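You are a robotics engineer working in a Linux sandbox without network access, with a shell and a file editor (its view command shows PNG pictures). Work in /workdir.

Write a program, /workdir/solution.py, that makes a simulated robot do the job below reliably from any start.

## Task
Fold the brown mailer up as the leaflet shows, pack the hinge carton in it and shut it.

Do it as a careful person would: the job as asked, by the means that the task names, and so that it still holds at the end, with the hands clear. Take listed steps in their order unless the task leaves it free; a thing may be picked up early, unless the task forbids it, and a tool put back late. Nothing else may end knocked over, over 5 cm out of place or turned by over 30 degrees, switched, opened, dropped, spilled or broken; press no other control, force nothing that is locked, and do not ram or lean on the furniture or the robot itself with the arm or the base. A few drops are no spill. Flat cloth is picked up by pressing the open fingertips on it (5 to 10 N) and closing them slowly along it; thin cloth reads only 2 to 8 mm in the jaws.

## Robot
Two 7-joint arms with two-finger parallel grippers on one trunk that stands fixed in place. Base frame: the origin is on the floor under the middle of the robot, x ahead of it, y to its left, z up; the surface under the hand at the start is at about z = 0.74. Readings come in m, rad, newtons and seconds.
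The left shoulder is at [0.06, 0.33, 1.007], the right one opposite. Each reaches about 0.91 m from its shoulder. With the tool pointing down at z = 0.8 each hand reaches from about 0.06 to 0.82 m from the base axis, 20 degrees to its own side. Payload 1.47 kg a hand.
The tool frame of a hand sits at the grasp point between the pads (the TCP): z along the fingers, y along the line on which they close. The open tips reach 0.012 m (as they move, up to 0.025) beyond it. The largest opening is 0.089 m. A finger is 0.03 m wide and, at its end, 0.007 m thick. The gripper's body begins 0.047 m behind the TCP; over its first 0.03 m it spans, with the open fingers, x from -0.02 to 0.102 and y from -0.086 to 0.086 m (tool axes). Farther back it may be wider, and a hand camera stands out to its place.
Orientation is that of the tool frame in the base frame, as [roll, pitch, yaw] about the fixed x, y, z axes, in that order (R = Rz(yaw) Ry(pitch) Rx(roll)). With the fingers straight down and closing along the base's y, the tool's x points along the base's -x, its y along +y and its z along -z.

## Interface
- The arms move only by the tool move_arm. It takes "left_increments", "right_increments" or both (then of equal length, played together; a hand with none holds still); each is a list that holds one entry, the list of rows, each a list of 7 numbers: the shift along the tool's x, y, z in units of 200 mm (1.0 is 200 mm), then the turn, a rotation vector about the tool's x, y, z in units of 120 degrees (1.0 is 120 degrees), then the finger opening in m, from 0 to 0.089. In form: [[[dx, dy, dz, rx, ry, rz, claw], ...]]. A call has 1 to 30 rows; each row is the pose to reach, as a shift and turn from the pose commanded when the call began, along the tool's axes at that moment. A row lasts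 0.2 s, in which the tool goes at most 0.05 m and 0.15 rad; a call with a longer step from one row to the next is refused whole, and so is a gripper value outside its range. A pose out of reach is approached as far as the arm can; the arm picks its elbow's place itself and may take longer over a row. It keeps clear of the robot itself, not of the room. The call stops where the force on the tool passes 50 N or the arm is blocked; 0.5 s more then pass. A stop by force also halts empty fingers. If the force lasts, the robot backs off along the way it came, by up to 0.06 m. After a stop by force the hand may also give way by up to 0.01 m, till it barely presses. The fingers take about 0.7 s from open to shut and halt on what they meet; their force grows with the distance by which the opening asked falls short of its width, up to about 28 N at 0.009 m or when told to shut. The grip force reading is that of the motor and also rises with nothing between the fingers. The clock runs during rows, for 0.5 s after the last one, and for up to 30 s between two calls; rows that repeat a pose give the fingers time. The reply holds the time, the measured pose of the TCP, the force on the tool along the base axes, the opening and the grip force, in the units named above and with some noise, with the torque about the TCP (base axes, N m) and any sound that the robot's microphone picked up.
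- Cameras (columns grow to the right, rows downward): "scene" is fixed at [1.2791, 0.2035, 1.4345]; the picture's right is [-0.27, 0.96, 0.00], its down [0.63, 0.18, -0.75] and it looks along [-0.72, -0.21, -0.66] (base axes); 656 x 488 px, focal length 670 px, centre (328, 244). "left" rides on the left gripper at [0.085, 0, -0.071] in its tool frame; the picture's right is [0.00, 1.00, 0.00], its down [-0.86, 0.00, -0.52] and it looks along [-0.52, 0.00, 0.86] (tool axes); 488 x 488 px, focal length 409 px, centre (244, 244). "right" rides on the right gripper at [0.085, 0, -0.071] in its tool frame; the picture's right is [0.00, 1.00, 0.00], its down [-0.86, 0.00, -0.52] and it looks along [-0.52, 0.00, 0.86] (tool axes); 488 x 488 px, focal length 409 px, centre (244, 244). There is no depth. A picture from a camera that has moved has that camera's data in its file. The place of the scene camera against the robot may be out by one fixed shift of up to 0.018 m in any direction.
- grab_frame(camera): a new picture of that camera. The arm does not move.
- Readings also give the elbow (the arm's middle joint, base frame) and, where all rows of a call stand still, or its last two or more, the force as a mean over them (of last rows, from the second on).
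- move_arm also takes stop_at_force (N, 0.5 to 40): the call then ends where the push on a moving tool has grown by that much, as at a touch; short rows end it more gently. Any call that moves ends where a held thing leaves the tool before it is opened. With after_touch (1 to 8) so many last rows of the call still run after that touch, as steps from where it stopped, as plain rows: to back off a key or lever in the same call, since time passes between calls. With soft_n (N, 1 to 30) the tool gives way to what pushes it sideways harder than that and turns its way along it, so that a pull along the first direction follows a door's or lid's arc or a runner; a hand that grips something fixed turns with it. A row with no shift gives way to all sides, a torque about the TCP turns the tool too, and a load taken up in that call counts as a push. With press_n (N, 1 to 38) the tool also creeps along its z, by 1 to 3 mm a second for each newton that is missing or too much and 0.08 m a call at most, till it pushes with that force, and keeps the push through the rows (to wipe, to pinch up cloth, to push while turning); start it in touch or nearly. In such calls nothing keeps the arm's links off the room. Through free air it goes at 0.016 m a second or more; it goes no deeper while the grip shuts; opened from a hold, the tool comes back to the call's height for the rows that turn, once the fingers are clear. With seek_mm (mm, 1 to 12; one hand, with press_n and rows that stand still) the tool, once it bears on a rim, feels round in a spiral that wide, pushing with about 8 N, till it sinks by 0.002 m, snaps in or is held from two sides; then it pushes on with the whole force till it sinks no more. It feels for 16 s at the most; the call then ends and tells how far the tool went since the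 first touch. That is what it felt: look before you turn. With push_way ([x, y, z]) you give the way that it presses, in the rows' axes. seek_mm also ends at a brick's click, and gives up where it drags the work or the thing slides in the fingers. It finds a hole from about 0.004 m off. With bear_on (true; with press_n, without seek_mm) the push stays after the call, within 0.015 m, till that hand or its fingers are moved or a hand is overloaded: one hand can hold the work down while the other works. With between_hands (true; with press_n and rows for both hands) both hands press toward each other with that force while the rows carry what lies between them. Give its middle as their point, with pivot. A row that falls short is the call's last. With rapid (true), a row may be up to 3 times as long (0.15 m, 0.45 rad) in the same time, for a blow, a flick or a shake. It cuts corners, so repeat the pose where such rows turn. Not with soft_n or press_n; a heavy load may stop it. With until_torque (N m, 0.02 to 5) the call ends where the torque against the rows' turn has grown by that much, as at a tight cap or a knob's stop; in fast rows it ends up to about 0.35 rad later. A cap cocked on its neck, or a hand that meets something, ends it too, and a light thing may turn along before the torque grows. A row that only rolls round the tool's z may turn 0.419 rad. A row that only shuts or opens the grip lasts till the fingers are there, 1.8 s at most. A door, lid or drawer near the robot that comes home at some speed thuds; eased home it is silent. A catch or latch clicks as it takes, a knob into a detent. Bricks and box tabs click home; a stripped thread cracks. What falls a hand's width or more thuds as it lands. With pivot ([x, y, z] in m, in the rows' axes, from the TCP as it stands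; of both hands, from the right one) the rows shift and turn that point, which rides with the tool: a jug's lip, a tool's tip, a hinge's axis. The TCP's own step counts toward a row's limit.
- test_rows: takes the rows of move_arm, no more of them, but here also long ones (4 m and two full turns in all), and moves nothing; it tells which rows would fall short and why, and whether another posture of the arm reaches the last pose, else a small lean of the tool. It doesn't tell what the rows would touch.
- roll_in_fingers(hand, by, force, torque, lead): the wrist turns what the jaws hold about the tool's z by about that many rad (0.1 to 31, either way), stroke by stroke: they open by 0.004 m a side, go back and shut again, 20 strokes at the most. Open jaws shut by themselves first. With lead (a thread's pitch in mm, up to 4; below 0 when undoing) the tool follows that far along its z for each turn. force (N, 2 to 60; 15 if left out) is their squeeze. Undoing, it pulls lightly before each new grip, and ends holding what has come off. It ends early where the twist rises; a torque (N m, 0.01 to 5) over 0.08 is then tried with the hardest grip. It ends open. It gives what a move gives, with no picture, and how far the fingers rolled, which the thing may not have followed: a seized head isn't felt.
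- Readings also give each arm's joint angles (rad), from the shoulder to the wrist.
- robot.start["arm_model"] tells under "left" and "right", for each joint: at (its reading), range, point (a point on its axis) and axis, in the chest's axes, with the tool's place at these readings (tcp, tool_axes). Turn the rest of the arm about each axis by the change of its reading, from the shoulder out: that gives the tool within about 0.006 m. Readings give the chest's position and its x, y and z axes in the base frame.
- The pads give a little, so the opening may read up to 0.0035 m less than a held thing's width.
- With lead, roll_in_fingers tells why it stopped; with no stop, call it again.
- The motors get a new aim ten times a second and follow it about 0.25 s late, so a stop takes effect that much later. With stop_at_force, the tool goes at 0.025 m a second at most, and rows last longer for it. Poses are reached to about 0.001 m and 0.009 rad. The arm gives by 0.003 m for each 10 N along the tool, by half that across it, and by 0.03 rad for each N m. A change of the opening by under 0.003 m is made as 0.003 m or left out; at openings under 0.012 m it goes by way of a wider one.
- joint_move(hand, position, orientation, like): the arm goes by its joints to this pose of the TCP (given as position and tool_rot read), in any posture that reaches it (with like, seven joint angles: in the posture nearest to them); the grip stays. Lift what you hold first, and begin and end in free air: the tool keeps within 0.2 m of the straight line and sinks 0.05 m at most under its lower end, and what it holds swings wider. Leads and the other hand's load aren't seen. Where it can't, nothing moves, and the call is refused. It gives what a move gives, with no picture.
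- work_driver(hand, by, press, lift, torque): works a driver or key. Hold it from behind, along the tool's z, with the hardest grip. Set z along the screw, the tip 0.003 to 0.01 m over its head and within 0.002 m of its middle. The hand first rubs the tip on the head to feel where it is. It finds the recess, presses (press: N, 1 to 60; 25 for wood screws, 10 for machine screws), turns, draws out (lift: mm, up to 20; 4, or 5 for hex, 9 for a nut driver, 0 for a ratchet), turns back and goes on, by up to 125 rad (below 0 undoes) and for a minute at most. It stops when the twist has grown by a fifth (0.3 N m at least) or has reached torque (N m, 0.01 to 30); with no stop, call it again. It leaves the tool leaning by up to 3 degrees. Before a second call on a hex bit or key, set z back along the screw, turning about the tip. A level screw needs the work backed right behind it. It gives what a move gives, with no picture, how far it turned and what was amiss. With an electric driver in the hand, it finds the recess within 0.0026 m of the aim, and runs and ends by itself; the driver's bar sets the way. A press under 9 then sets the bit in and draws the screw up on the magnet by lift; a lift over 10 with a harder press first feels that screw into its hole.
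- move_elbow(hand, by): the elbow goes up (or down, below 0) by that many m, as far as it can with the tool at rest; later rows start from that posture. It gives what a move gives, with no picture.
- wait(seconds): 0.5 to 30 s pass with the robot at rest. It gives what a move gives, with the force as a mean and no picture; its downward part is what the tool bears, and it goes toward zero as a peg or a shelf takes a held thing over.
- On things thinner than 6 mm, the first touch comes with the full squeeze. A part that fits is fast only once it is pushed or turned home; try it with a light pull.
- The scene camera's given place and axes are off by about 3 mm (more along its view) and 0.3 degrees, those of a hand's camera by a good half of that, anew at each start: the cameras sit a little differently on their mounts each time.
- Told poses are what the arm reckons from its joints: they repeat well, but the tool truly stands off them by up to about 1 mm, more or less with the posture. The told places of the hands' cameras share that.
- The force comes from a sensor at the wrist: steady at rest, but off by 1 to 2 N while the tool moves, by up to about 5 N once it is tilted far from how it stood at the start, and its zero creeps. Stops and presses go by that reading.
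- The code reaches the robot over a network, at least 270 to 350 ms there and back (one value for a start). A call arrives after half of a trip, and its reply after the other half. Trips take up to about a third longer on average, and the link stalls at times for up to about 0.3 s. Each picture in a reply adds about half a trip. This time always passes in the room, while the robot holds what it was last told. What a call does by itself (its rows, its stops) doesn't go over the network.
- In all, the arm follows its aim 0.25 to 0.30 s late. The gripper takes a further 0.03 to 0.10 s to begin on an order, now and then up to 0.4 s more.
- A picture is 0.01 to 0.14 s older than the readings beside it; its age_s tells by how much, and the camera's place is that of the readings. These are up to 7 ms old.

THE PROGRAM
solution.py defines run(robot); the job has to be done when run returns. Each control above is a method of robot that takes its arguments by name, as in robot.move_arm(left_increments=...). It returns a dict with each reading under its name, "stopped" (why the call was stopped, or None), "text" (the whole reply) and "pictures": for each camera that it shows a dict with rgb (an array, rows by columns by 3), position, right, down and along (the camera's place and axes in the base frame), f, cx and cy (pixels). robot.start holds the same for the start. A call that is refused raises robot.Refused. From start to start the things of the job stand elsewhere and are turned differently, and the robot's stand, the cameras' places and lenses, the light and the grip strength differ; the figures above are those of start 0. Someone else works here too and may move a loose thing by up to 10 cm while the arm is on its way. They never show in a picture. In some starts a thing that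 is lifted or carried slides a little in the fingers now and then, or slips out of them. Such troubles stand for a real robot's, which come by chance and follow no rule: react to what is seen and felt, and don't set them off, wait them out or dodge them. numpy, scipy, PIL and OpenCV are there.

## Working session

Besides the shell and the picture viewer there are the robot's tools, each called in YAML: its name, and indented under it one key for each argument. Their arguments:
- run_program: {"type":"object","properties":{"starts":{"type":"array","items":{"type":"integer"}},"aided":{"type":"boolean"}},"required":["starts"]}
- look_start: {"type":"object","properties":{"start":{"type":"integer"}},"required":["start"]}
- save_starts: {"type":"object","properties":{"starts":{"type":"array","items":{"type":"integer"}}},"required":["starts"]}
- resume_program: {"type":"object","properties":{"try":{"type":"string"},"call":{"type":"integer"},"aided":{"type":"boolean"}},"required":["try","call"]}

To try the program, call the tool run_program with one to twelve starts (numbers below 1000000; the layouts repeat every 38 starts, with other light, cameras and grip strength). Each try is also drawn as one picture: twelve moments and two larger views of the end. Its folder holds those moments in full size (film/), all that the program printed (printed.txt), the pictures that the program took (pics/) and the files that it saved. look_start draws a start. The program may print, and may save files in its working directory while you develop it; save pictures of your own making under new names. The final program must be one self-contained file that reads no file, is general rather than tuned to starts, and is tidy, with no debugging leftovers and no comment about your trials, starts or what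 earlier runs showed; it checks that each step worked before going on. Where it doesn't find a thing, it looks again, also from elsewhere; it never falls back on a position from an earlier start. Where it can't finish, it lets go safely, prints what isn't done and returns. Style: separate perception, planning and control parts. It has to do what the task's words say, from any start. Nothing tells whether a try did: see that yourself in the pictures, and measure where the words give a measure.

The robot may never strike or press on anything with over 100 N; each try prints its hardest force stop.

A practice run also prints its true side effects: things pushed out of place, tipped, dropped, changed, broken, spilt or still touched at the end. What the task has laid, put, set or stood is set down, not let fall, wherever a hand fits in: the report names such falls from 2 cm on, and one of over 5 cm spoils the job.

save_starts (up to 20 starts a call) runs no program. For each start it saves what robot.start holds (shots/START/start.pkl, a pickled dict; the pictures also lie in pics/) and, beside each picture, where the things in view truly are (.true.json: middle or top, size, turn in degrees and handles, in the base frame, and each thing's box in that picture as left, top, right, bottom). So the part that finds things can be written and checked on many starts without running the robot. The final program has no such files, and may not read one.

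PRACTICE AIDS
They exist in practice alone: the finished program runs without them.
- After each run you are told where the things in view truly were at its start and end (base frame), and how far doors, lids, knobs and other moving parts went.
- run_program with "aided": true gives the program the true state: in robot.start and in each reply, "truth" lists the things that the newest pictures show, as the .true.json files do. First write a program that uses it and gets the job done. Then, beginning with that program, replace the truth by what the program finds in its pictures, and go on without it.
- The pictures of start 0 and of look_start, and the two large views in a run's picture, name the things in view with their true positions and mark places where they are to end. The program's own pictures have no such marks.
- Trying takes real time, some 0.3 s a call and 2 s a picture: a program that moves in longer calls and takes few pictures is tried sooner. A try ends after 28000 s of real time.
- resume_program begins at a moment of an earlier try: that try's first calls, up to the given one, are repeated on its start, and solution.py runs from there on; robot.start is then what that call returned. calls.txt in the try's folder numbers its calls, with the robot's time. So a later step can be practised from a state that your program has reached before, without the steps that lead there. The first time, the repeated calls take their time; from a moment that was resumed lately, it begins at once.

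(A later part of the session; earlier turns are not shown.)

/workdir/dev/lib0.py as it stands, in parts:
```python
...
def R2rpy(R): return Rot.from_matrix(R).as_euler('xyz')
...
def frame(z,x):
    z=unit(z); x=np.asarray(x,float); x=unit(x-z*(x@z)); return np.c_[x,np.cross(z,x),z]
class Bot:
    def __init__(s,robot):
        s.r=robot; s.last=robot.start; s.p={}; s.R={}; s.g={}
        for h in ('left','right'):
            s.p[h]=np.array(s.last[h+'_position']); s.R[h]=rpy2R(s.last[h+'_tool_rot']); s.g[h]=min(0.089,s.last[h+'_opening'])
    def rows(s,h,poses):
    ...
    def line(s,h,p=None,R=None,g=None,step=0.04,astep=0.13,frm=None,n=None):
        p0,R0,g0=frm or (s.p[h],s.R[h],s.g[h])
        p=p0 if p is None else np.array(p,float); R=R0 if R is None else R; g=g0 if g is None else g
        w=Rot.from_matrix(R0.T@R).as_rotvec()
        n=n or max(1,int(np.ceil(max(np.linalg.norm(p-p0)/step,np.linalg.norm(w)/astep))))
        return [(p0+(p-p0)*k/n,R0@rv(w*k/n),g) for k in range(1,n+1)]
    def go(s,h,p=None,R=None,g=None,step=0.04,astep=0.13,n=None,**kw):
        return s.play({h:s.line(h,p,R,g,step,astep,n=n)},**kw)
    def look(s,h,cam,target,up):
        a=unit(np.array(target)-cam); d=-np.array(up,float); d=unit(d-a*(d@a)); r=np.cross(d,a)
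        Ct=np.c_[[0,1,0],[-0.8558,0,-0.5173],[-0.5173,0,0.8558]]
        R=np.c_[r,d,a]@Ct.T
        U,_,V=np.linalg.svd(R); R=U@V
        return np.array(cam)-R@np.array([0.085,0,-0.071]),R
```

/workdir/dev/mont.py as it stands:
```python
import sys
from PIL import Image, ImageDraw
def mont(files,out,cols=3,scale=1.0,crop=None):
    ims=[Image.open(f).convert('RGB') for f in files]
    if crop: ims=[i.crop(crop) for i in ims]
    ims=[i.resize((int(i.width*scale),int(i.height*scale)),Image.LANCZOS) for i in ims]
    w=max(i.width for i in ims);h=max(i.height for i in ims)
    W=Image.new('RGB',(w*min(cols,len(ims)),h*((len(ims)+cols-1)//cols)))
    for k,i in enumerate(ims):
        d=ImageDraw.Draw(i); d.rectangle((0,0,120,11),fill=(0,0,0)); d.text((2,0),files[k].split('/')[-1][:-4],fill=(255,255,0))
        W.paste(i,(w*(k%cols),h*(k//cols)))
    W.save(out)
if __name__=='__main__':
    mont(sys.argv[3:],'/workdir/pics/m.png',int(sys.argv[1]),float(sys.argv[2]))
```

View /workdir/pics/m.png

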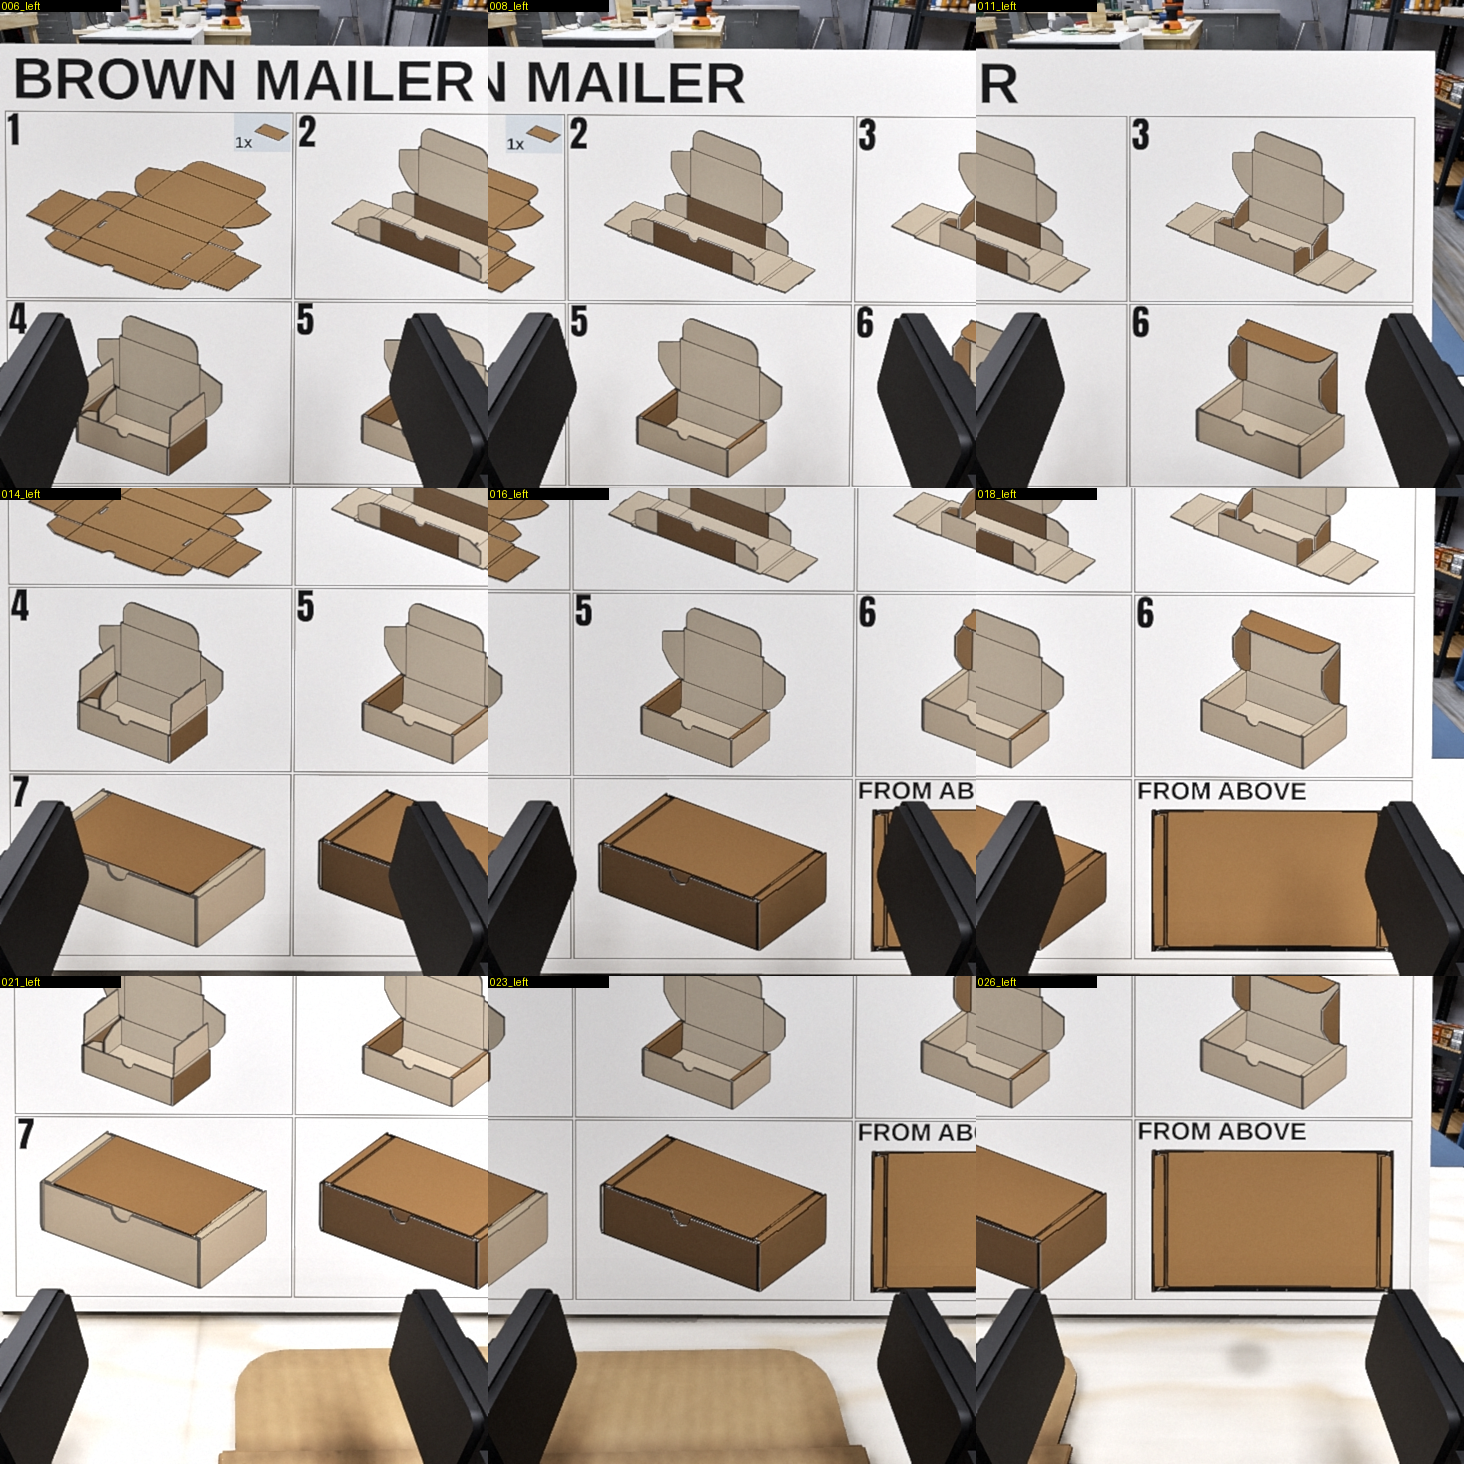

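```bash
cd /workdir; cat > dev/e2.py <<'E'
def run(robot):
    b=Bot(robot)
    b.go('right',[0.35,-0.35,1.15])
    pics=[]; T={}
    def snap(c):
        r=robot.grab_frame(camera=c); pics.append((c,r['pictures'][c],{k:v for k,v in r.items() if k.startswith(('left','right'))}))
        for t in r.get('truth',[]): T[t['name']]=t
    for x,y,h in [(0.566,0.0,0.45),(0.45,0.1,0.2),(0.566,0.1,0.2),(0.68,0.1,0.2),(0.68,-0.0,0.2),(0.566,0.0,0.2),(0.45,0.0,0.2),(0.5,-0.1,0.2),(0.63,-0.1,0.2)]:
        p,R=b.look('left',np.array([x+0.02,y,0.74+h]),[x+0.02,y,0.74],[-1,0,0])
        b.go('left',p,R); snap('left')
    # low view of the card edge
    p,R=b.look('left',np.array([0.566,0.33,0.76]),[0.566,0.1,0.735],[0,0,1])
    b.go('left',[0.566,0.3,0.9]); b.go('left',p+[0,0,0.1],R); b.go('left',p,R);snap('left')
    # gripper seen by the other hand
    b.go('left',[0.45,0.25,1.05])
    b.go('right',[0.45,-0.1,1.1],frame([0,0,-1],[0,-1,0]))
    p,R=b.look('left',np.array([0.45,0.2,1.12]),[0.45,-0.1,1.12],[0,0,1]); b.go('left',p,R)
    for g in (0.089,0.06,0.03,0.0):
        b.go('right',g=g,n=6); snap('left')
    p,R=b.look('left',np.array([0.45,0.07,1.095]),[0.45,-0.1,1.095],[0,0,1]); b.go('left',p,R)
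    for g in (0.0,0.02,0.05):
        b.go('right',g=g,n=6); snap('left')
    p,R=b.look('left',np.array([0.45,0.25,1.15]),[0.45,-0.1,1.15],[0,0,1]); b.go('left',p,R)
    b.go('right',None,frame([0,0,-1],[-1,0,0]),0.0); snap('left')
    p,R=b.look('left',np.array([0.45,0.09,1.095]),[0.45,-0.1,1.095],[0,0,1]); b.go('left',p,R);snap('left')
    for n,t in T.items(): print({k:v for k,v in t.items() if k not in('box','shut_open','moves')})
    pickle.dump(pics,open('pics.pkl','wb'))
E
cat dev/lib0.py dev/e2.py > solution.py
```

```text
(no output)
```

run_program:
  starts: [24]
  aided: true

```text
start 24: the program ran to its end; ended at 71 s after 46 calls; force stops 0; side effects: none; picture: runs/004_start24/film.png
truly, at the start (base frame, m): brown mailer middle [0.566, 0.059, 0.741], turned -179.0 degrees; hinge carton middle [0.816, -0.001, 0.753], turned -17.0 degrees; brown mailer inside top [0.567, 0.055, 0.743], turned -179.0 degrees; mailer leaflet middle [0.55, -0.304, 0.873], turned 180.0 degrees; brown mailer right front ear middle [0.457, 0.132, 0.741], turned to -0.0 degrees (shut 90.0, open 0.0); brown mailer right wall top middle [0.424, 0.056, 0.741], turned to -0.0 degrees (shut 90.0, open 0.0); brown mailer right inner wall middle [0.396, 0.055, 0.741], turned to 0.0 degrees (shut 90.0, open 0.0); brown mailer right outer wall middle [0.452, 0.057, 0.741], turned to -0.0 degrees (shut 90.0, open 0.0); brown mailer front wall middle [0.565, 0.136, 0.741], turned to 0.0 degrees (shut 90.0, open 0.0); brown mailer right lid wing middle [0.475, -0.096, 0.741], turned to 0.0 degrees (shut 90.0, open 0.0); brown mailer tuck flap middle [0.572, -0.165, 0.741], turned to -0.0 degrees (shut 90.0, open 0.0); brown mailer right back ear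 middle [0.461, -0.019, 0.741], turned to 0.0 degrees (shut 90.0, open 0.0); brown mailer lid middle [0.57, -0.093, 0.741], turned to -0.0 degrees (shut 90.0, open 0.0); brown mailer back wall middle [0.568, -0.018, 0.741], turned to -0.0 degrees (shut 90.0, open 0.0); brown mailer left front ear middle [0.672, 0.138, 0.741], turned to -0.0 degrees (shut 90.0, open 0.0); brown mailer left lid wing middle [0.665, -0.092, 0.741], turned to 0.0 degrees (shut 90.0, open 0.0)
truly, at the end (base frame, m): brown mailer middle [0.566, 0.059, 0.741], turned -179.0 degrees; hinge carton middle [0.816, -0.001, 0.753], turned -17.0 degrees; brown mailer inside top [0.567, 0.055, 0.743], turned -179.0 degrees; brown mailer right inner wall middle [0.396, 0.055, 0.741], turned to 0.0 degrees (shut 90.0, open 0.0); brown mailer right front ear middle [0.457, 0.132, 0.741], turned to -0.0 degrees (shut 90.0, open 0.0); brown mailer right wall top middle [0.424, 0.056, 0.741], turned to -0.0 degrees (shut 90.0, open 0.0); brown mailer right outer wall middle [0.452, 0.057, 0.741], turned to -0.0 degrees (shut 90.0, open 0.0); brown mailer right back ear middle [0.461, -0.019, 0.741], turned to 0.0 degrees (shut 90.0, open 0.0); mailer leaflet middle [0.551, -0.298, 0.873], turned 179.0 degrees; brown mailer front wall middle [0.565, 0.136, 0.741], turned to 0.0 degrees (shut 90.0, open 0.0); brown mailer right lid wing middle [0.475, -0.096, 0.741], turned to 0.0 degrees (shut 90.0, open 0.0); brown mailer back wall middle [0.568, -0.018, 0.741], turned to -0.0 degrees (shut 90.0, open 0.0); brown mailer tuck flap middle [0.572, -0.165, 0.741], turned to -0.0 degrees (shut 90.0, open 0.0); brown mailer lid middle [0.57, -0.093, 0.741], turned to -0.0 degrees (shut 90.0, open 0.0);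 brown mailer left front ear middle [0.672, 0.138, 0.741], turned to -0.0 degrees (shut 90.0, open 0.0); brown mailer left lid wing middle [0.665, -0.092, 0.741], turned to 0.0 degrees (shut 90.0, open 0.0)
truly, parts that move: brown mailer right front ear turns from 90 (shut) to 0 (open) degrees: -0 at the start, -0 to -0 on the way, -0 at the end; brown mailer right wall top turns from 90 (shut) to 0 (open) degrees: -0 at the start, -0 to -0 on the way, -0 at the end; brown mailer right inner wall turns from 90 (shut) to 0 (open) degrees: 0 at the start, 0 to 0 on the way, 0 at the end; brown mailer right outer wall turns from 90 (shut) to 0 (open) degrees: -0 at the start, -0 to -0 on the way, -0 at the end; brown mailer front wall turns from 90 (shut) to 0 (open) degrees: 0 at the start, 0 to 0 on the way, 0 at the end; brown mailer right lid wing turns from 90 (shut) to 0 (open) degrees: 0 at the start, 0 to 0 on the way, 0 at the end; brown mailer tuck flap turns from 90 (shut) to 0 (open) degrees: -0 at the start, -0 to -0 on the way, -0 at the end; brown mailer right back ear turns from 90 (shut) to 0 (open) degrees: 0 at the start, 0 to 0 on the way, 0 at the end
now': -0.0}
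{'name': 'brown mailer back wall', 'centre': [0.568, -0.018, 0.741], 'axis': [-1.0, -0.02, 0.0], 'pivot': [0.568, 0.008, 0.741], 'now': -0.0}
{'name': 'brown mailer right front ear', 'centre': [0.457, 0.132, 0.741], 'handles': [[0.44, 0.128, 0.741]], 'axis': [-0.02, 1.0, 0.0], 'pivot': [0.48, 0.135, 0.741], 'now': -0.0}
{'name': 'brown mailer right wall top', 'centre': [0.424, 0.056, 0.741], 'axis': [-0.02, 1.0, 0.0], 'pivot': [0.427, 0.056, 0.741], 'now': -0.0}
{'name': 'brown mailer right back ear', 'centre': [0.461, -0.019, 0.741], 'handles': [[0.444, -0.015, 0.741]], 'axis': [-0.02, 1.0, 0.0], 'pivot': [0.483, -0.02, 0.741], 'now': 0.0}
{'name': 'brown mailer left outer wall', 'centre': [0.68, 0.062, 0.741], 'axis': [0.02, -1.0, 0.0], 'pivot': [0.655, 0.062, 0.741], 'now': -0.0}
{'name': 'brown mailer left front ear', 'centre': [0.672, 0.138, 0.741], 'handles': [[0.689, 0.134, 0.741]], 'axis': [0.02, -1.0, 0.0], 'pivot': [0.649, 0.139, 0.741], 'now': -0.0}
{'name': 'brown mailer right inner wall', 'centre': [0.396, 0.055, 0.741], 'handles': [[0.378, 0.055, 0.741]], 'axis': [-0.02, 1.0, 0.0], 'pivot': [0.42, 0.056, 0.741], 'now': 0.0}
{'name': 'brown mailer left back ear', 'centre': [0.675, -0.014, 0.741], 'handles': [[0.693, -0.009, 0.741]], 'axis': [0.02, -1.0, 0.0], 'pivot': [0.653, -0.016, 0.741], 'now': 0.0}
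{'name': 'brown mailer left wall top', 'centre': [0.709, 0.063, 0.741], 'axis': [0.02, -1.0, 0.0], 'pivot': [0.706, 0.063, 0.741], 'now': -0.0}
{'name': 'brown mailer lid', 'centre': [0.57, -0.093, 0.741], 'axis': [-1.0, -0.02, 0.0], 'pivot': [0.569, -0.043, 0.741], 'now': -0.0}
{'name': 'brown mailer right lid wing', 'centre': [0.475, -0.096, 0.741], 'handles': [[0.459, -0.107, 0.741]], 'axis': [-0.02, 1.0, 0.0], 'pivot': [0.493, -0.093, 0.741], 'now': 0.0}
{'name': 'brown mailer left inner wall', 'centre': [0.737, 0.063, 0.741], 'handles': [[0.755, 0.064, 0.741]], 'axis': [0.02, -1.0, 0.0], 'pivot': [0.712, 0.063, 0.741], 'now': 0.0}
{'name': 'brown mailer left lid wing', 'centre': [0.665, -0.092, 0.741], 'handles': [[0.681, -0.102, 0.741]], 'axis': [0.02, -1.0, 0.0], 'pivot': [0.647, -0.09, 0.741], 'now': 0.0}
{'name': 'mailer leaflet', 'centre': [0.551, -0.298, 0.873], 'size': [0.42, 0.193, 0.265], 'yaw': 179.0, 'tilt': 0, 'foot_top_z': [0.74, 1.005]}
{'name': 'brown mailer tuck flap', 'centre': [0.572, -0.165, 0.741], 'handles': [[0.572, -0.179, 0.741]], 'axis': [-1.0, -0.02, 0.0], 'pivot': [0.571, -0.143, 0.741], 'now': -0.0}
```

```bash
cd /workdir/runs/004_start24; ls . ; grep -v "^{" printed.txt | head;  cd pics; F=$(ls *_left.png | tail -n +11); python3 /workdir/dev/mont.py 4 1 $F
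```

```text
calls.txt
film
film.png
pics
pics.pkl
printed.txt
solution.py
stopped stopped in row 13 (right hand): the arm was blocked (forearm on something outside); the commanded pose is now the measured one
```

View /workdir/pics/m.png

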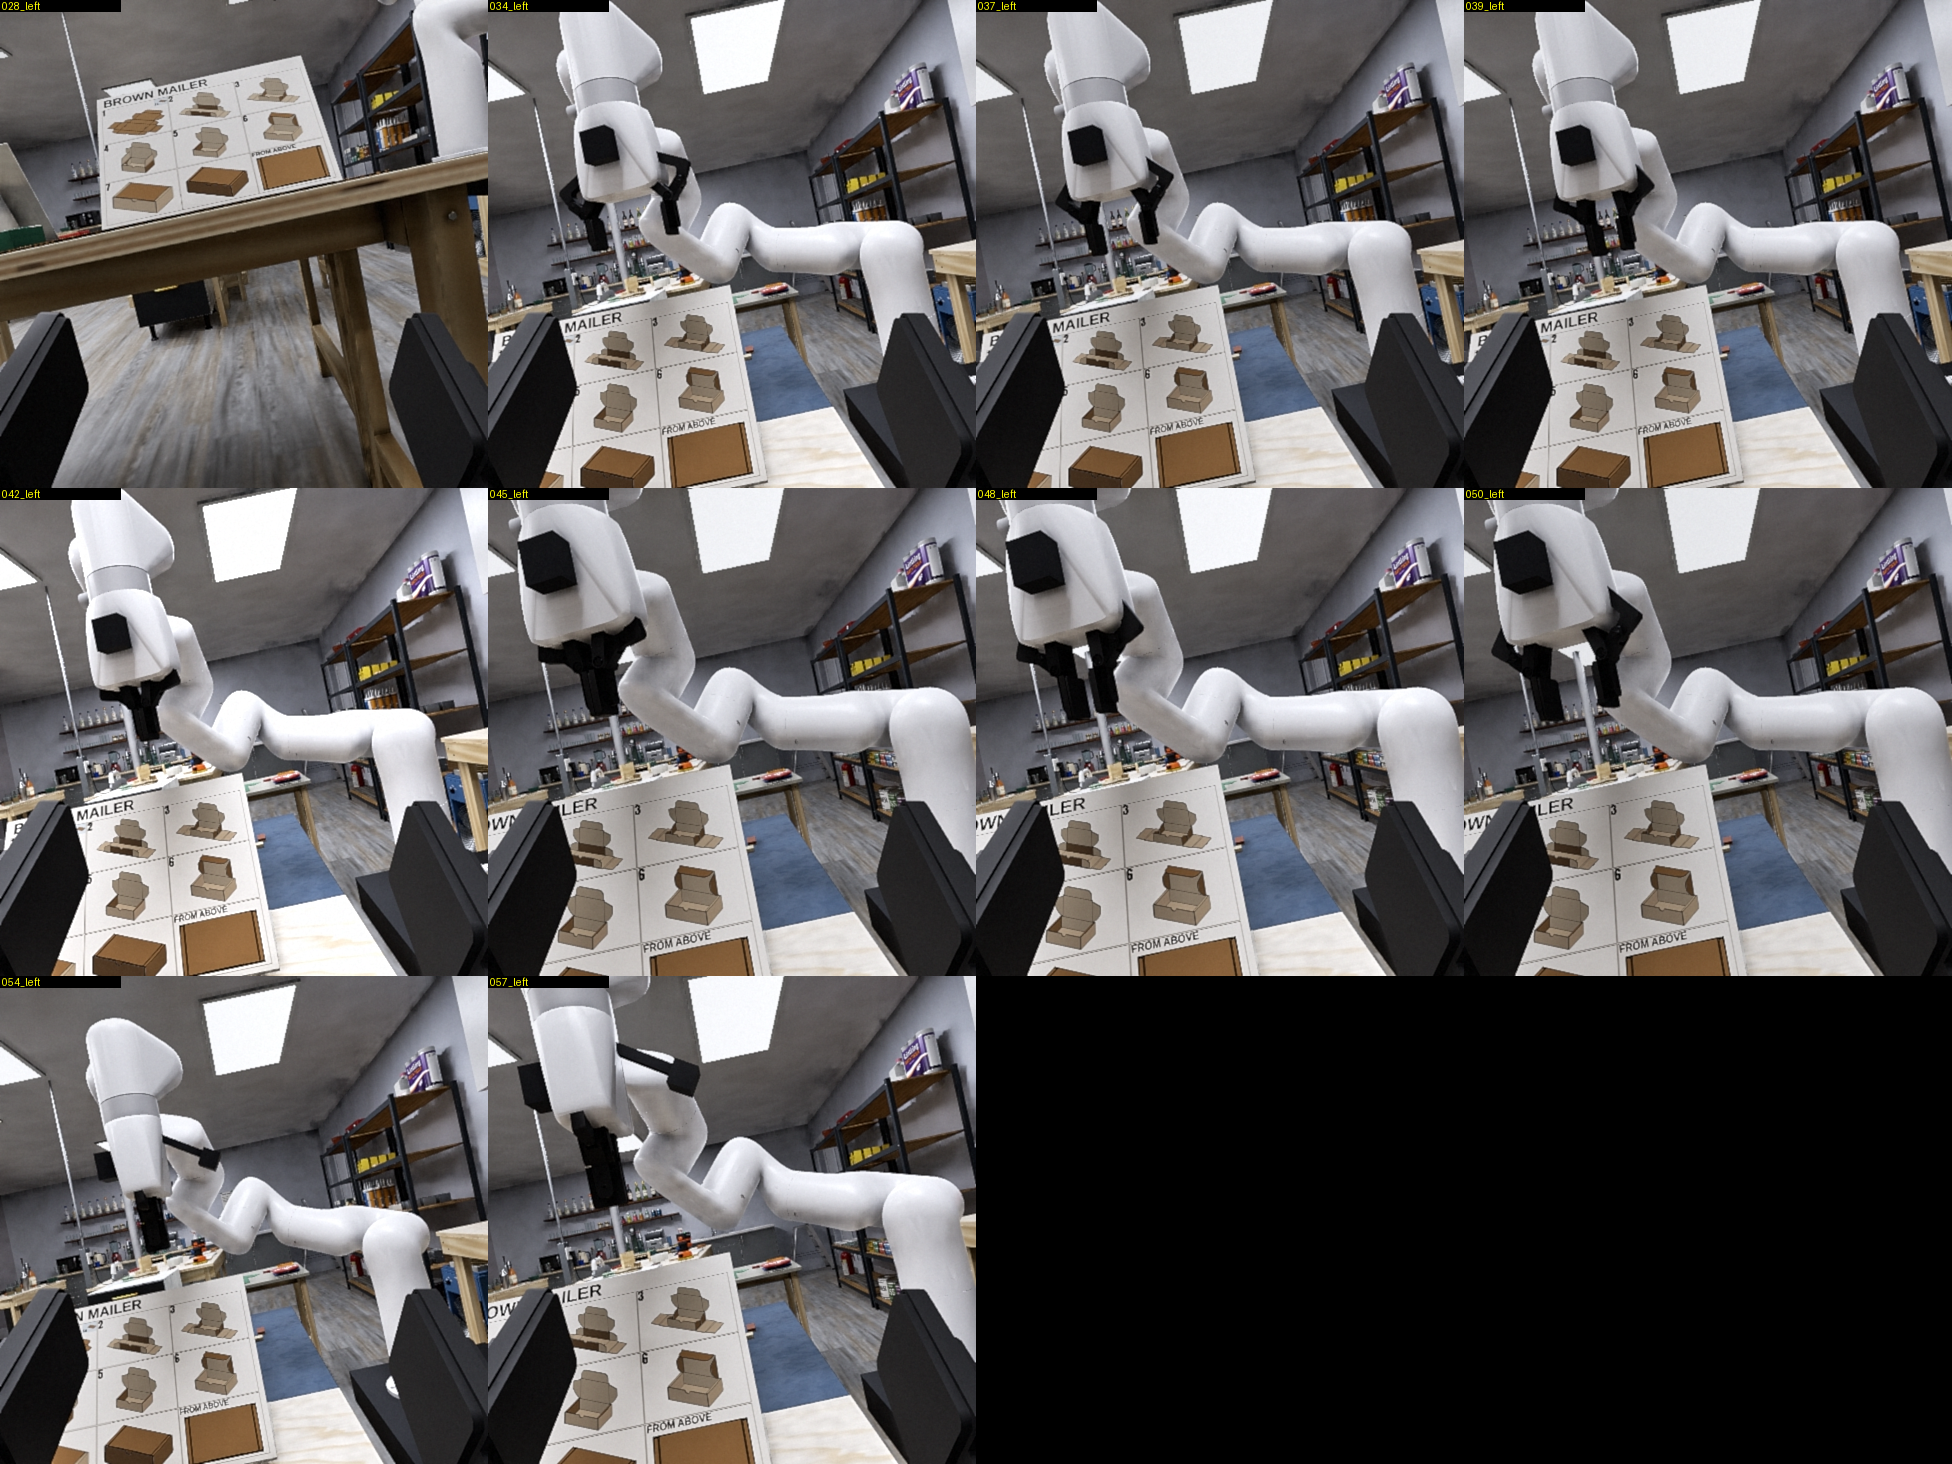

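```bash
cd /workdir; cat > dev/rect.py <<'E'
import pickle,numpy as np,cv2
P=pickle.load(open('runs/004_start24/pics.pkl','rb'))
# box frame: origin at floor centre, u along length (+x-ish), v to the front wall (+y-ish)
yaw=np.radians(1.3); c=np.array([0.5663,0.0593])
S=4000; U0,U1,V0,V1=-0.21,0.21,-0.26,0.12
u,v=np.meshgrid(np.arange(U0,U1,1/S),np.arange(V1,V0,-1/S))
X=c[0]+u*np.cos(yaw)-v*np.sin(yaw);Y=c[1]+u*np.sin(yaw)+v*np.cos(yaw)
W=np.stack([X,Y,X*0+0.743],-1)
acc=np.zeros(W.shape);best=np.full(u.shape,1e9)
for cam,p,_ in P[1:9]:
    d=W-p['position']; z=d@p['along']; a=p['cx']+p['f']*(d@p['right'])/z; b=p['cy']+p['f']*(d@p['down'])/z
    im=cv2.remap(p['rgb'],(a-.5).astype('f4'),(b-.5).astype('f4'),cv2.INTER_CUBIC)
    cost=np.hypot(a-244,b-220)+1e4*((a<0)|(a>487)|(b<0)|(b>487)|((b>305)&(abs(a-244)>140)))
    m=cost<best; acc[m]=im[m]; best[m]=cost[m]
im=np.ascontiguousarray(acc.astype('u1')[...,::-1])
for k in range(-20,21,2):
    x=int((k/100-U0)*S); cv2.line(im,(x,0),(x,14),(255,0,0),1); cv2.putText(im,str(k*10),(x-12,28),0,0.45,(255,0,0),1)
for k in range(-26,13,2):
    y=int((V1-k/100)*S); cv2.line(im,(0,y),(14,y),(255,0,0),1); cv2.putText(im,str(k*10),(16,y+4),0,0.45,(255,0,0),1)
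for k in range(-20,21,1):
  for j in range(-26,13,1):
    cv2.circle(im,(int((k/100-U0)*S),int((V1-j/100)*S)),1,(255,0,0),-1)
cv2.imwrite('pics/rect.png',im)
E
python3 dev/rect.py
```

```text
(no output)
```

View /workdir/pics/rect.png

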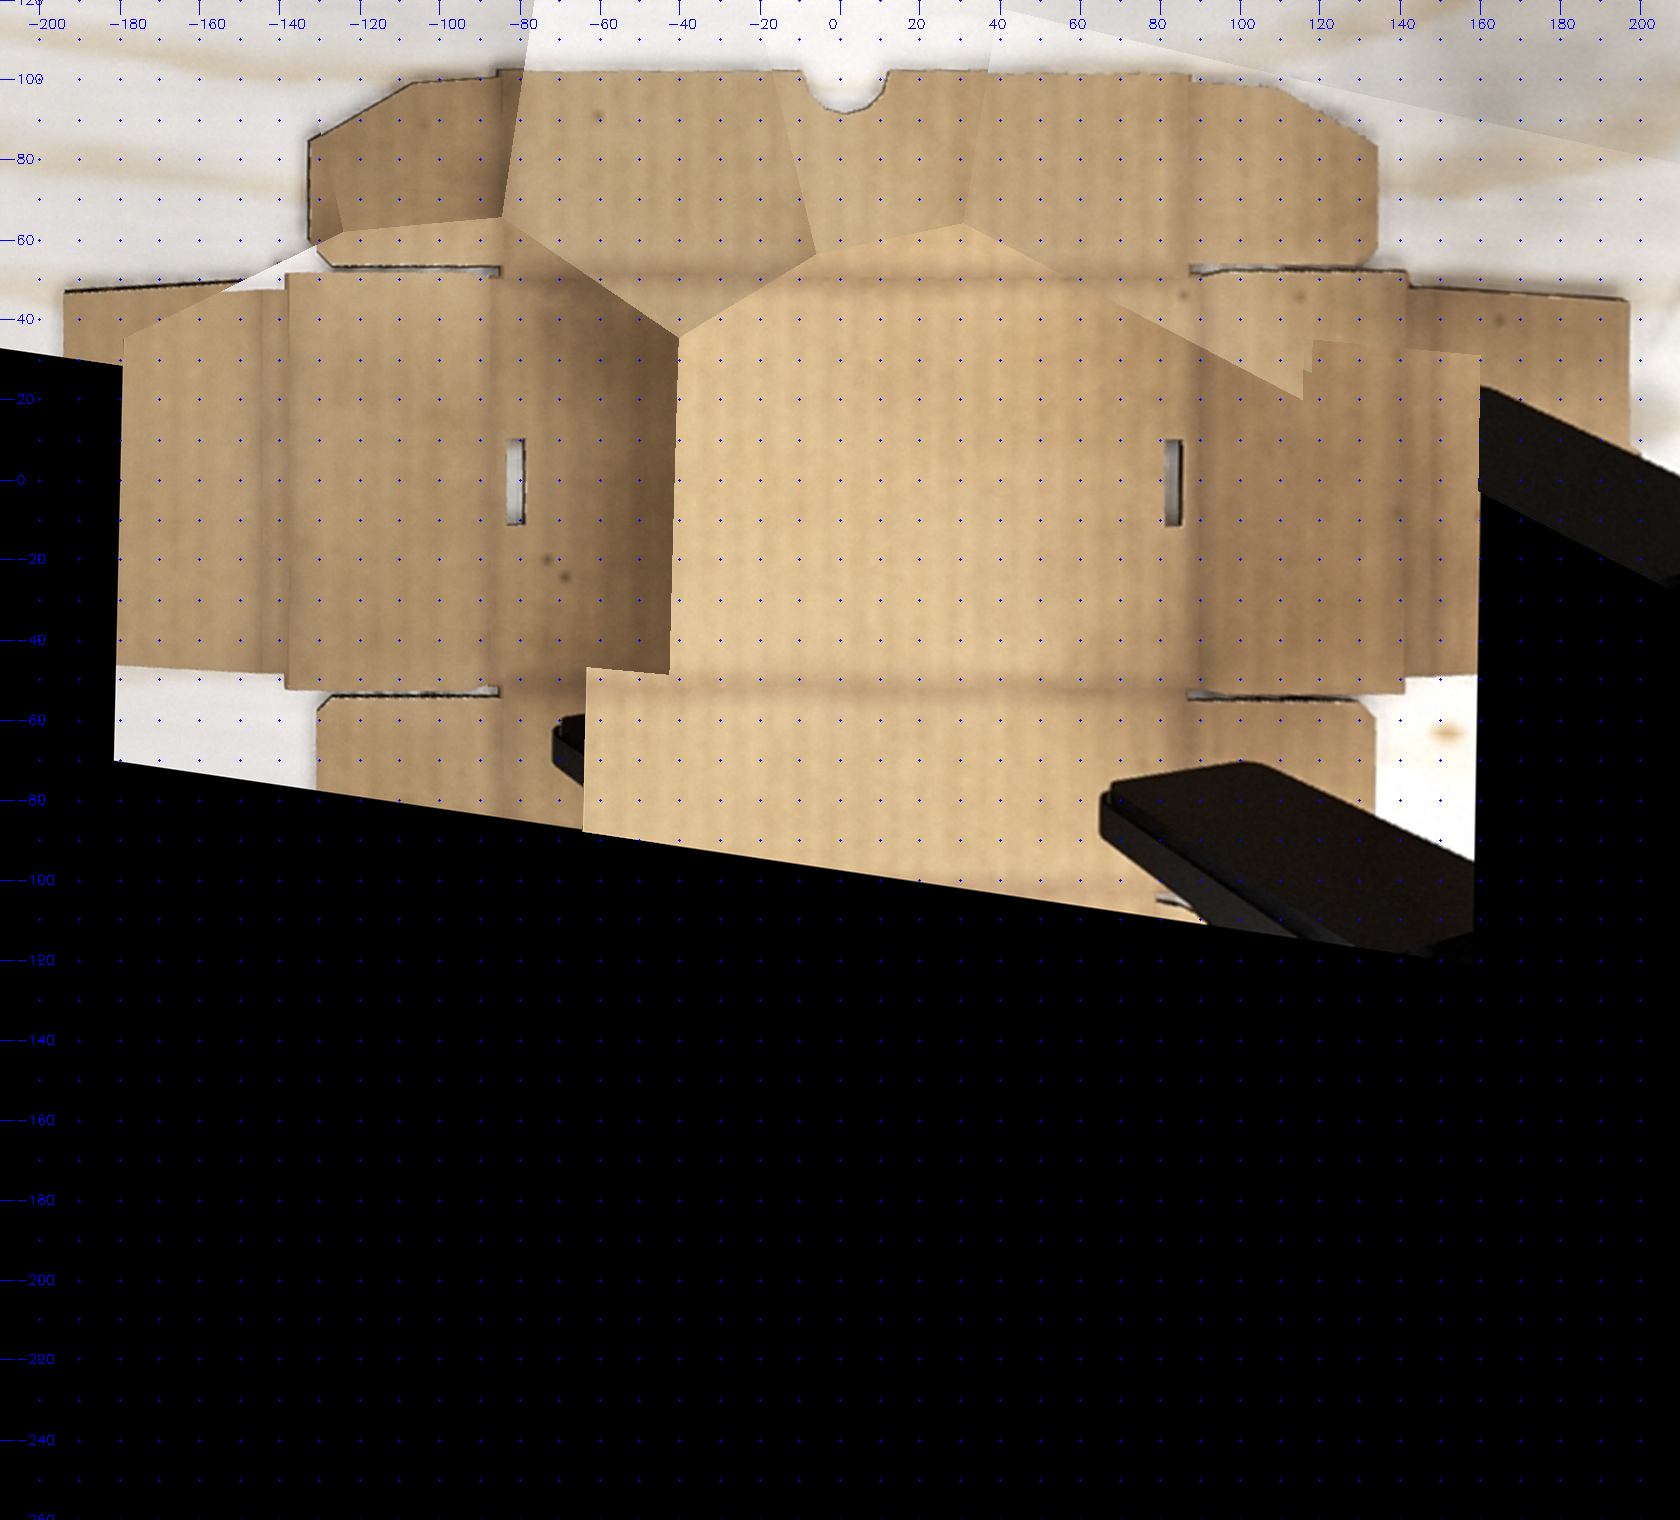

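```bash
cd /workdir; cat >> dev/lib0.py <<'E'
class Kin:
    def __init__(s,start,h):
        m=start['arm_model'][h]; s.at=np.array(m['at']); s.rng=np.array(m['range'])
        C=np.array(start['chest axes']).T; c=np.array(start['chest position'])
        s.pt=np.array(m['point'])@C.T+c; s.ax=np.array(m['axis'])@C.T; s.ax/=np.linalg.norm(s.ax,axis=1)[:,None]
        s.tcp=C@np.array(m['tcp'])+c; s.R0=C@np.array(m['tool_axes']).T
        U,_,V=np.linalg.svd(s.R0); s.R0=U@V
        s.K=[np.array([[0,-a[2],a[1]],[a[2],0,-a[0]],[-a[1],a[0],0]]) for a in s.ax]; s.K2=[k@k for k in s.K]
    def fk(s,q):
        R=np.eye(3);t=np.zeros(3);P=[];A=[]
        for i in range(7):
            P.append(R@s.pt[i]+t);A.append(R@s.ax[i]); d=q[i]-s.at[i]
            Ri=np.eye(3)+np.sin(d)*s.K[i]+(1-np.cos(d))*s.K2[i]
            t=t+R@(s.pt[i]-Ri@s.pt[i]);R=R@Ri
        return R@s.tcp+t,R@s.R0,np.array(P),np.array(A)
    def ik(s,p,R,q0,ref=None,w=None,it=60):
        q=np.array(q0,float)
        for k in range(it):
            pp,RR,P,A=s.fk(q); J=np.r_[np.cross(A,pp-P).T,A.T*0.3]
            e=np.r_[p-pp,0.3*Rot.from_matrix(R@RR.T).as_rotvec()]
            Ji=J.T@np.linalg.inv(J@J.T+1e-5*np.eye(6)); dq=Ji@e
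            if ref is not None and k<it-8: dq+=(np.eye(7)-Ji@J)@((ref-q)*w)*0.5
            dq*=min(1,0.4/max(1e-9,abs(dq).max()))
            q=np.clip(q+dq,s.rng[:,0]+0.03,s.rng[:,1]-0.03)
            if abs(dq).max()<1e-4: break
        return q,np.linalg.norm(e)
    def upright(s,p,R):
        best=None
        az=np.arctan2(p[1]-s.pt[0,1],p[0]-s.pt[0,0])*s.ax[0,2]
        for q7 in (-2.2,0,2.2):
            ref=np.array([az,0.2,0,1.3,0,1.1,q7])
            q,e=s.ik(p,R,ref,ref,np.array([0.3,0,1,0,0.3,0,0]))
            c=e*1000+abs(q[2])+0.3*abs(q[4])
            if best is None or c<best[0]: best=(c,q,e)
        return best[1],best[2]
def jm(b,h,p,R):
    k=Kin(b.r.start,h) if not hasattr(b,'kin') else b.kin[h]
    q,e=k.upright(np.array(p),R)
    b.last=b.r.joint_move(hand=h,position=[float(x) for x in p],orientation=[float(x) for x in R2rpy(R)],like=[float(x) for x in q])
    b.p[h]=np.array(p,float);b.R[h]=R
    print(h,'jm',np.round(q,2),round(e,4),'->',b.last[h+'_joint angles'],b.last['stopped'],b.last['clock'])
E
cat > dev/t1.py <<'E'
exec(open('dev/lib0.py').read())
np.set_printoptions(precision=3,suppress=True)
for s in (0,24,12,18):
  st=pickle.load(open(f'shots/{s}/start.pkl','rb'))
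  for h in ('left','right'):
    k=Kin(st,h)
    p,R,P,A=k.fk(np.zeros(7))
    if s==0: print(h,p,R,P,A,sep='\n')
    print(s,h,st[h+'_position'],st[h+'_joint angles'],p,k.upright(np.array([0.55,0.05,0.8]),frame([0,0,-1],[-1,0,0])))
E
python3 dev/t1.py; python3 - <<'E'
import pickle
for s in range(38):
    st=pickle.load(open(f'/workdir/shots/{s}/start.pkl','rb'))
    print(s,st['left_position'],st['right_position'],st['chest position'],st['right_joint angles'][:3],st['left_joint angles'][:3],st['pictures']['scene']['position'])
E
```

```text
left
[-0.041  0.33   1.889]
[[-1. -0.  0.]
 [ 0. -1.  0.]
 [ 0.  0.  1.]]
[[ 0.06   0.33   1.007]
 [ 0.06   0.33   1.007]
 [ 0.06   0.33   1.3  ]
 [ 0.112  0.33   1.3  ]
 [ 0.035  0.33   1.642]
 [ 0.035  0.33   1.642]
 [-0.041  0.33   1.74 ]]
[[ 0.  0. -1.]
 [ 0.  1.  0.]
 [ 0. -0. -1.]
 [ 0.  1. -0.]
 [ 0. -0. -1.]
 [ 0.  1. -0.]
 [-0. -0. -1.]]
0 left [0.4372, 0.1525, 1.0371] [0.953, -0.239, -0.461, 2.063, -0.11, 1.295, -2.608] [-0.041  0.33   1.889] (array([ 0.518,  0.522,  0.   ,  1.836, -0.   ,  0.784, -2.623]), np.float64(5.276821618770961e-09))
right
[-0.041 -0.33   1.889]
[[-1.  0.  0.]
 [-0. -1.  0.]
 [ 0.  0.  1.]]
[[ 0.06  -0.33   1.007]
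 [ 0.06  -0.33   1.007]
 [ 0.06  -0.33   1.3  ]
 [ 0.112 -0.33   1.3  ]
 [ 0.035 -0.33   1.642]
 [ 0.035 -0.33   1.642]
 [-0.041 -0.33   1.74 ]]
[[ 0.  0.  1.]
 [ 0.  1.  0.]
 [ 0. -0.  1.]
 [ 0.  1. -0.]
 [ 0.  0.  1.]
 [-0.  1. -0.]
 [ 0.  0.  1.]]
0 right [0.567, -0.2313, 0.9933] [-0.995, 0.679, 1.548, 1.752, -0.689, 1.414, -2.468] [-0.041 -0.33   1.889] (array([ 0.66 ,  0.694,  0.   ,  1.547, -0.   ,  0.901, -2.482]), np.float64(4.971742137375322e-09))
24 left [0.4171, 0.2019, 1.0294] [1.546, -0.654, -0.927, 2.168, -0.515, 1.429, -2.328] [-0.041  0.33   1.889] (array([ 0.519,  0.522,  0.   ,  1.835, -0.   ,  0.784, -2.622]), np.float64(5.432378318967624e-09))
24 right [0.4277, -0.1775, 1.0662] [1.456, -0.463, -0.85, 2.026, -0.346, 1.442, -2.431] [-0.041 -0.33   1.889] (array([ 0.659,  0.693,  0.   ,  1.548, -0.   ,  0.9  , -2.482]), np.float64(4.888552528976846e-09))
12 left [0.388, 0.2526, 1.0668] [0.796, -0.543, -0.426, 2.204, -0.216, 1.443, -2.688] [-0.041  0.33   1.889] (array([ 0.519,  0.522,  0.   ,  1.836, -0.   ,  0.784, -2.623]), np.float64(4.613136001671156e-09))
12 right [0.4931, -0.6113, 0.9754] [-0.112, 0.168, -0.499, 1.834, 0.087, 1.159, 2.503] [-0.041 -0.33   1.889] (array([ 0.66 ,  0.693,  0.   ,  1.547, -0.   ,  0.901, -2.481]), np.float64(5.169467037503596e-09))
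18 left [0.3995, 0.2347, 1.0376] [1.031, -0.545, -0.599, 2.244, -0.302, 1.368, -2.578] [-0.041  0.33   1.889] (array([ 0.519,  0.522,  0.   ,  1.836, -0.   ,  0.783, -2.622]), np.float64(5.660801758943948e-09))
18 right [0.4487, -0.1136, 1.0313] [0.593, -0.115, -0.08, 1.983, -0.01, 1.274, -2.625] [-0.041 -0.33   1.889] (array([ 0.66 ,  0.693,  0.   ,  1.549, -0.   ,  0.9  , -2.482]), np.float64(4.833341255024641e-09))
0 [0.4372, 0.1525, 1.0371] [0.567, -0.2313, 0.9933] [-0.0001, -0.0001, 1.007] [-0.995, 0.679, 1.548] [0.953, -0.239, -0.461] [1.2791 0.2035 1.4345]
1 [0.4635, 0.3661, 0.9858] [0.5155, -0.573, 0.9973] [-0.0002, -0.0001, 1.0071] [0.066, 0.164, -0.599] [1.386, -0.808, -1.147] [1.3357 0.4408 1.4437]
2 [0.4265, 0.1798, 1.0112] [0.4288, -0.1744, 1.0795] [0.0001, -0.0001, 1.0071] [1.461, -0.447, -0.843] [0.677, -0.283, -0.258] [1.0188 0.3781 1.5496]
3 [0.4359, 0.1558, 1.027] [0.4148, -0.2039, 1.0342] [0.0002, -0.0001, 1.0071] [1.391, -0.565, -0.831] [0.696, -0.222, -0.237] [1.1671 0.29   1.3494]
4 [0.4022, 0.2277, 1.0714] [0.4995, -0.095, 0.9993] [-0.0001, -0.0001, 1.0072] [0.122, 0.084, 0.382] [1.365, -0.656, -0.773] [1.172  0.4332 1.371 ]
5 [0.4008, 0.2318, 1.0817] [0.3752, -0.1116, 1.0679] [-0.0, -0.0001, 1.0069] [0.935, -0.339, -0.276] [1.133, -0.555, -0.632] [1.0035 0.379  1.5701]
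6 [0.4582, 0.233, 1.0657] [0.4825, -0.2291, 1.0022] [0.0001, -0.0, 1.0071] [1.536, -0.394, -1.145] [1.176, -0.356, -0.787] [1.1681 0.3988 1.3909]
7 [0.4318, 0.1668, 1.0554] [0.4279, -0.176, 1.0136] [-0.0, 0.0002, 1.0069] [1.435, -0.449, -0.881] [0.92, -0.278, -0.44] [1.2015 0.3506 1.35  ]
8 [0.4459, 0.2936, 0.9837] [0.4505, -0.105, 1.0406] [0.0, 0.0001, 1.0068] [0.506, -0.096, 0.016] [1.04, -0.438, -0.831] [1.1983 0.3328 1.4701]
9 [0.4385, 0.2495, 1.0575] [0.4439, -0.13, 0.9979] [-0.0001, 0.0001, 1.0069] [0.82, -0.148, -0.321] [1.189, -0.476, -0.782] [1.1825 0.4778 1.3452]
10 [0.5285, 0.206, 0.9752] [0.4472, -0.1188, 0.9973] [-0.0001, 0.0, 1.007] [0.644, -0.113, -0.138] [0.099, 0.045, 0.161] [1.2363 0.357  1.3188]
11 [0.4486, 0.4577, 1.0044] [0.4612, -0.0405, 1.0176] [-0.0001, 0.0001, 1.0071] [0.4, 0.058, 0.232] [-1.066, -0.295, 0.674] [1.3331 0.7722 1.7032]
12 [0.388, 0.2526, 1.0668] [0.4931, -0.6113, 0.9754] [-0.0001, -0.0002, 1.0069] [-0.112, 0.168, -0.499] [0.796, -0.543, -0.426] [1.4553 0.6158 2.2252]
13 [0.4009, 0.2311, 1.0813] [0.4291, -0.1725, 1.0566] [0.0001, 0.0001, 1.007] [1.468, -0.454, -0.864] [1.45, -0.712, -0.803] [1.0548 0.2989 1.5455]
14 [0.3869, 0.3031, 1.0813] [0.5192, -0.5659, 0.9882] [-0.0001, -0.0001, 1.007] [-0.119, 0.152, -0.38] [1.227, -0.806, -0.738] [1.2485 0.4515 1.4762]
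15 [0.3845, 0.2574, 1.0826] [0.53, -0.0947, 0.9926] [0.0001, -0.0, 1.0072] [0.019, 0.192, 0.487] [1.234, -0.714, -0.688] [1.2733 0.7199 1.5484]
16 [0.4377, 0.1507, 1.065] [0.443, -0.1354, 1.0401] [-0.0001, -0.0001, 1.007] [0.962, -0.188, -0.45] [0.953, -0.234, -0.45] [1.0945 0.4281 1.4841]
17 [0.4079, 0.2193, 1.0443] [0.3673, -0.1356, 1.0747] [0.0, 0.0001, 1.0069] [1.061, -0.429, -0.394] [1.407, -0.651, -0.827] [0.9931 0.2936 1.5531]
18 [0.3995, 0.2347, 1.0376] [0.4487, -0.1136, 1.0313] [0.0001, 0.0, 1.007] [0.593, -0.115, -0.08] [1.031, -0.545, -0.599] [-0.2078  0.3824  1.652 ]
19 [0.4068, 0.2198, 1.053] [0.4539, -0.0901, 1.0051] [0.0001, -0.0, 1.0071] [0.449, -0.051, 0.096] [1.101, -0.508, -0.627] [1.1925 0.3925 1.4076]
20 [0.4302, 0.1703, 1.0181] [0.4203, -0.1939, 1.0572] [0.0002, -0.0, 1.0069] [1.422, -0.524, -0.831] [0.82, -0.272, -0.37] [1.2865 0.4371 1.7797]
21 [0.3979, 0.2362, 1.041] [0.4536, -0.0923, 1.0439] [-0.0, -0.0002, 1.007] [0.449, -0.068, 0.091] [1.094, -0.572, -0.639] [1.0393 0.4554 1.4929]
22 [0.4134, 0.2077, 1.0509] [0.4368, -0.1523, 1.0222] [-0.0001, 0.0002, 1.007] [1.452, -0.349, -0.885] [1.543, -0.681, -0.892] [-0.1856  0.309   1.6944]
23 [0.4377, 0.2452, 1.0817] [0.4342, -0.1602, 1.0252] [-0.0001, 0.0, 1.0071] [1.449, -0.382, -0.88] [1.454, -0.611, -0.902] [1.2271 0.4602 1.3188]
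24 [0.4171, 0.2019, 1.0294] [0.4277, -0.1775, 1.0662] [-0.0, 0.0001, 1.007] [1.456, -0.463, -0.85] [1.546, -0.654, -0.927] [1.1784 0.2047 1.4927]
25 [0.4652, 0.2799, 0.9868] [0.386, -0.0663, 1.0727] [-0.0, -0.0001, 1.0069] [0.651, -0.202, 0.026] [1.0, -0.318, -0.794] [1.2921 0.5346 1.8035]
26 [0.418, 0.199, 1.0769] [0.4286, -0.1745, 1.0751] [0.0, -0.0, 1.0069] [1.461, -0.449, -0.846] [0.677, -0.346, -0.271] [1.2729 0.1985 1.4095]
27 [0.482, 0.2292, 0.9869] [0.4469, -0.1196, 1.0363] [-0.0001, 0.0, 1.007] [0.744, -0.134, -0.23] [0.958, -0.169, -0.682] [1.1826 0.4546 1.3933]
28 [0.4246, 0.1831, 1.0375] [0.4038, -0.225, 1.066] [-0.0, 0.0001, 1.007] [1.349, -0.634, -0.77] [0.684, -0.302, -0.262] [0.9352 0.3187 1.5427]
29 [0.411, 0.2126, 1.0435] [0.444, -0.1311, 1.0283] [0.0001, 0.0001, 1.0072] [0.902, -0.169, -0.393] [1.08, -0.471, -0.614] [1.0846 0.5741 1.4248]
30 [0.4358, 0.1567, 1.0424] [0.4219, -0.1912, 1.0099] [-0.0, -0.0001, 1.0071] [1.414, -0.51, -0.874] [0.906, -0.246, -0.421] [1.0693 0.5173 1.3505]
31 [0.5005, 0.2058, 0.9732] [0.4489, -0.1121, 0.9754] [0.0001, -0.0001, 1.007] [0.487, -0.082, 0.023] [0.253, -0.042, 0.021] [1.3055 0.5127 1.8256]
32 [0.5153, 0.3244, 1.0153] [0.4889, -0.05, 0.9809] [-0.0, 0.0, 1.0071] [0.106, 0.15, 0.503] [-1.496, -0.433, 1.304] [1.3377 0.5042 1.814 ]
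33 [0.3837, 0.0801, 1.0828] [0.5361, -0.2514, 0.9955] [0.0001, -0.0002, 1.0072] [-1.241, 0.426, 1.602] [0.693, -0.237, -0.031] [-0.021   0.1463  1.4505]
34 [0.3982, 0.3552, 1.0718] [0.4571, -0.0739, 1.0008] [0.0001, -0.0, 1.0069] [0.476, -0.012, 0.096] [1.667, -1.295, -0.806] [1.0591 0.59   1.482 ]
35 [0.4236, 0.1867, 1.0816] [0.5838, -0.2319, 0.9781] [-0.0, 0.0, 1.007] [-0.922, 0.719, 1.48] [1.368, -0.459, -0.778] [1.0855 0.277  1.5746]
36 [0.4389, 0.1465, 1.0202] [0.4262, -0.1792, 1.0401] [-0.0, 0.0002, 1.0071] [1.428, -0.466, -0.852] [0.698, -0.195, -0.227] [1.3769 0.4021 1.6182]
37 [0.4337, 0.1615, 1.0108] [0.4959, -0.3081, 0.9911] [-0.0, 0.0001, 1.007] [1.414, -0.419, -1.201] [0.688, -0.232, -0.241] [0.0092 0.2003 1.3695]
```

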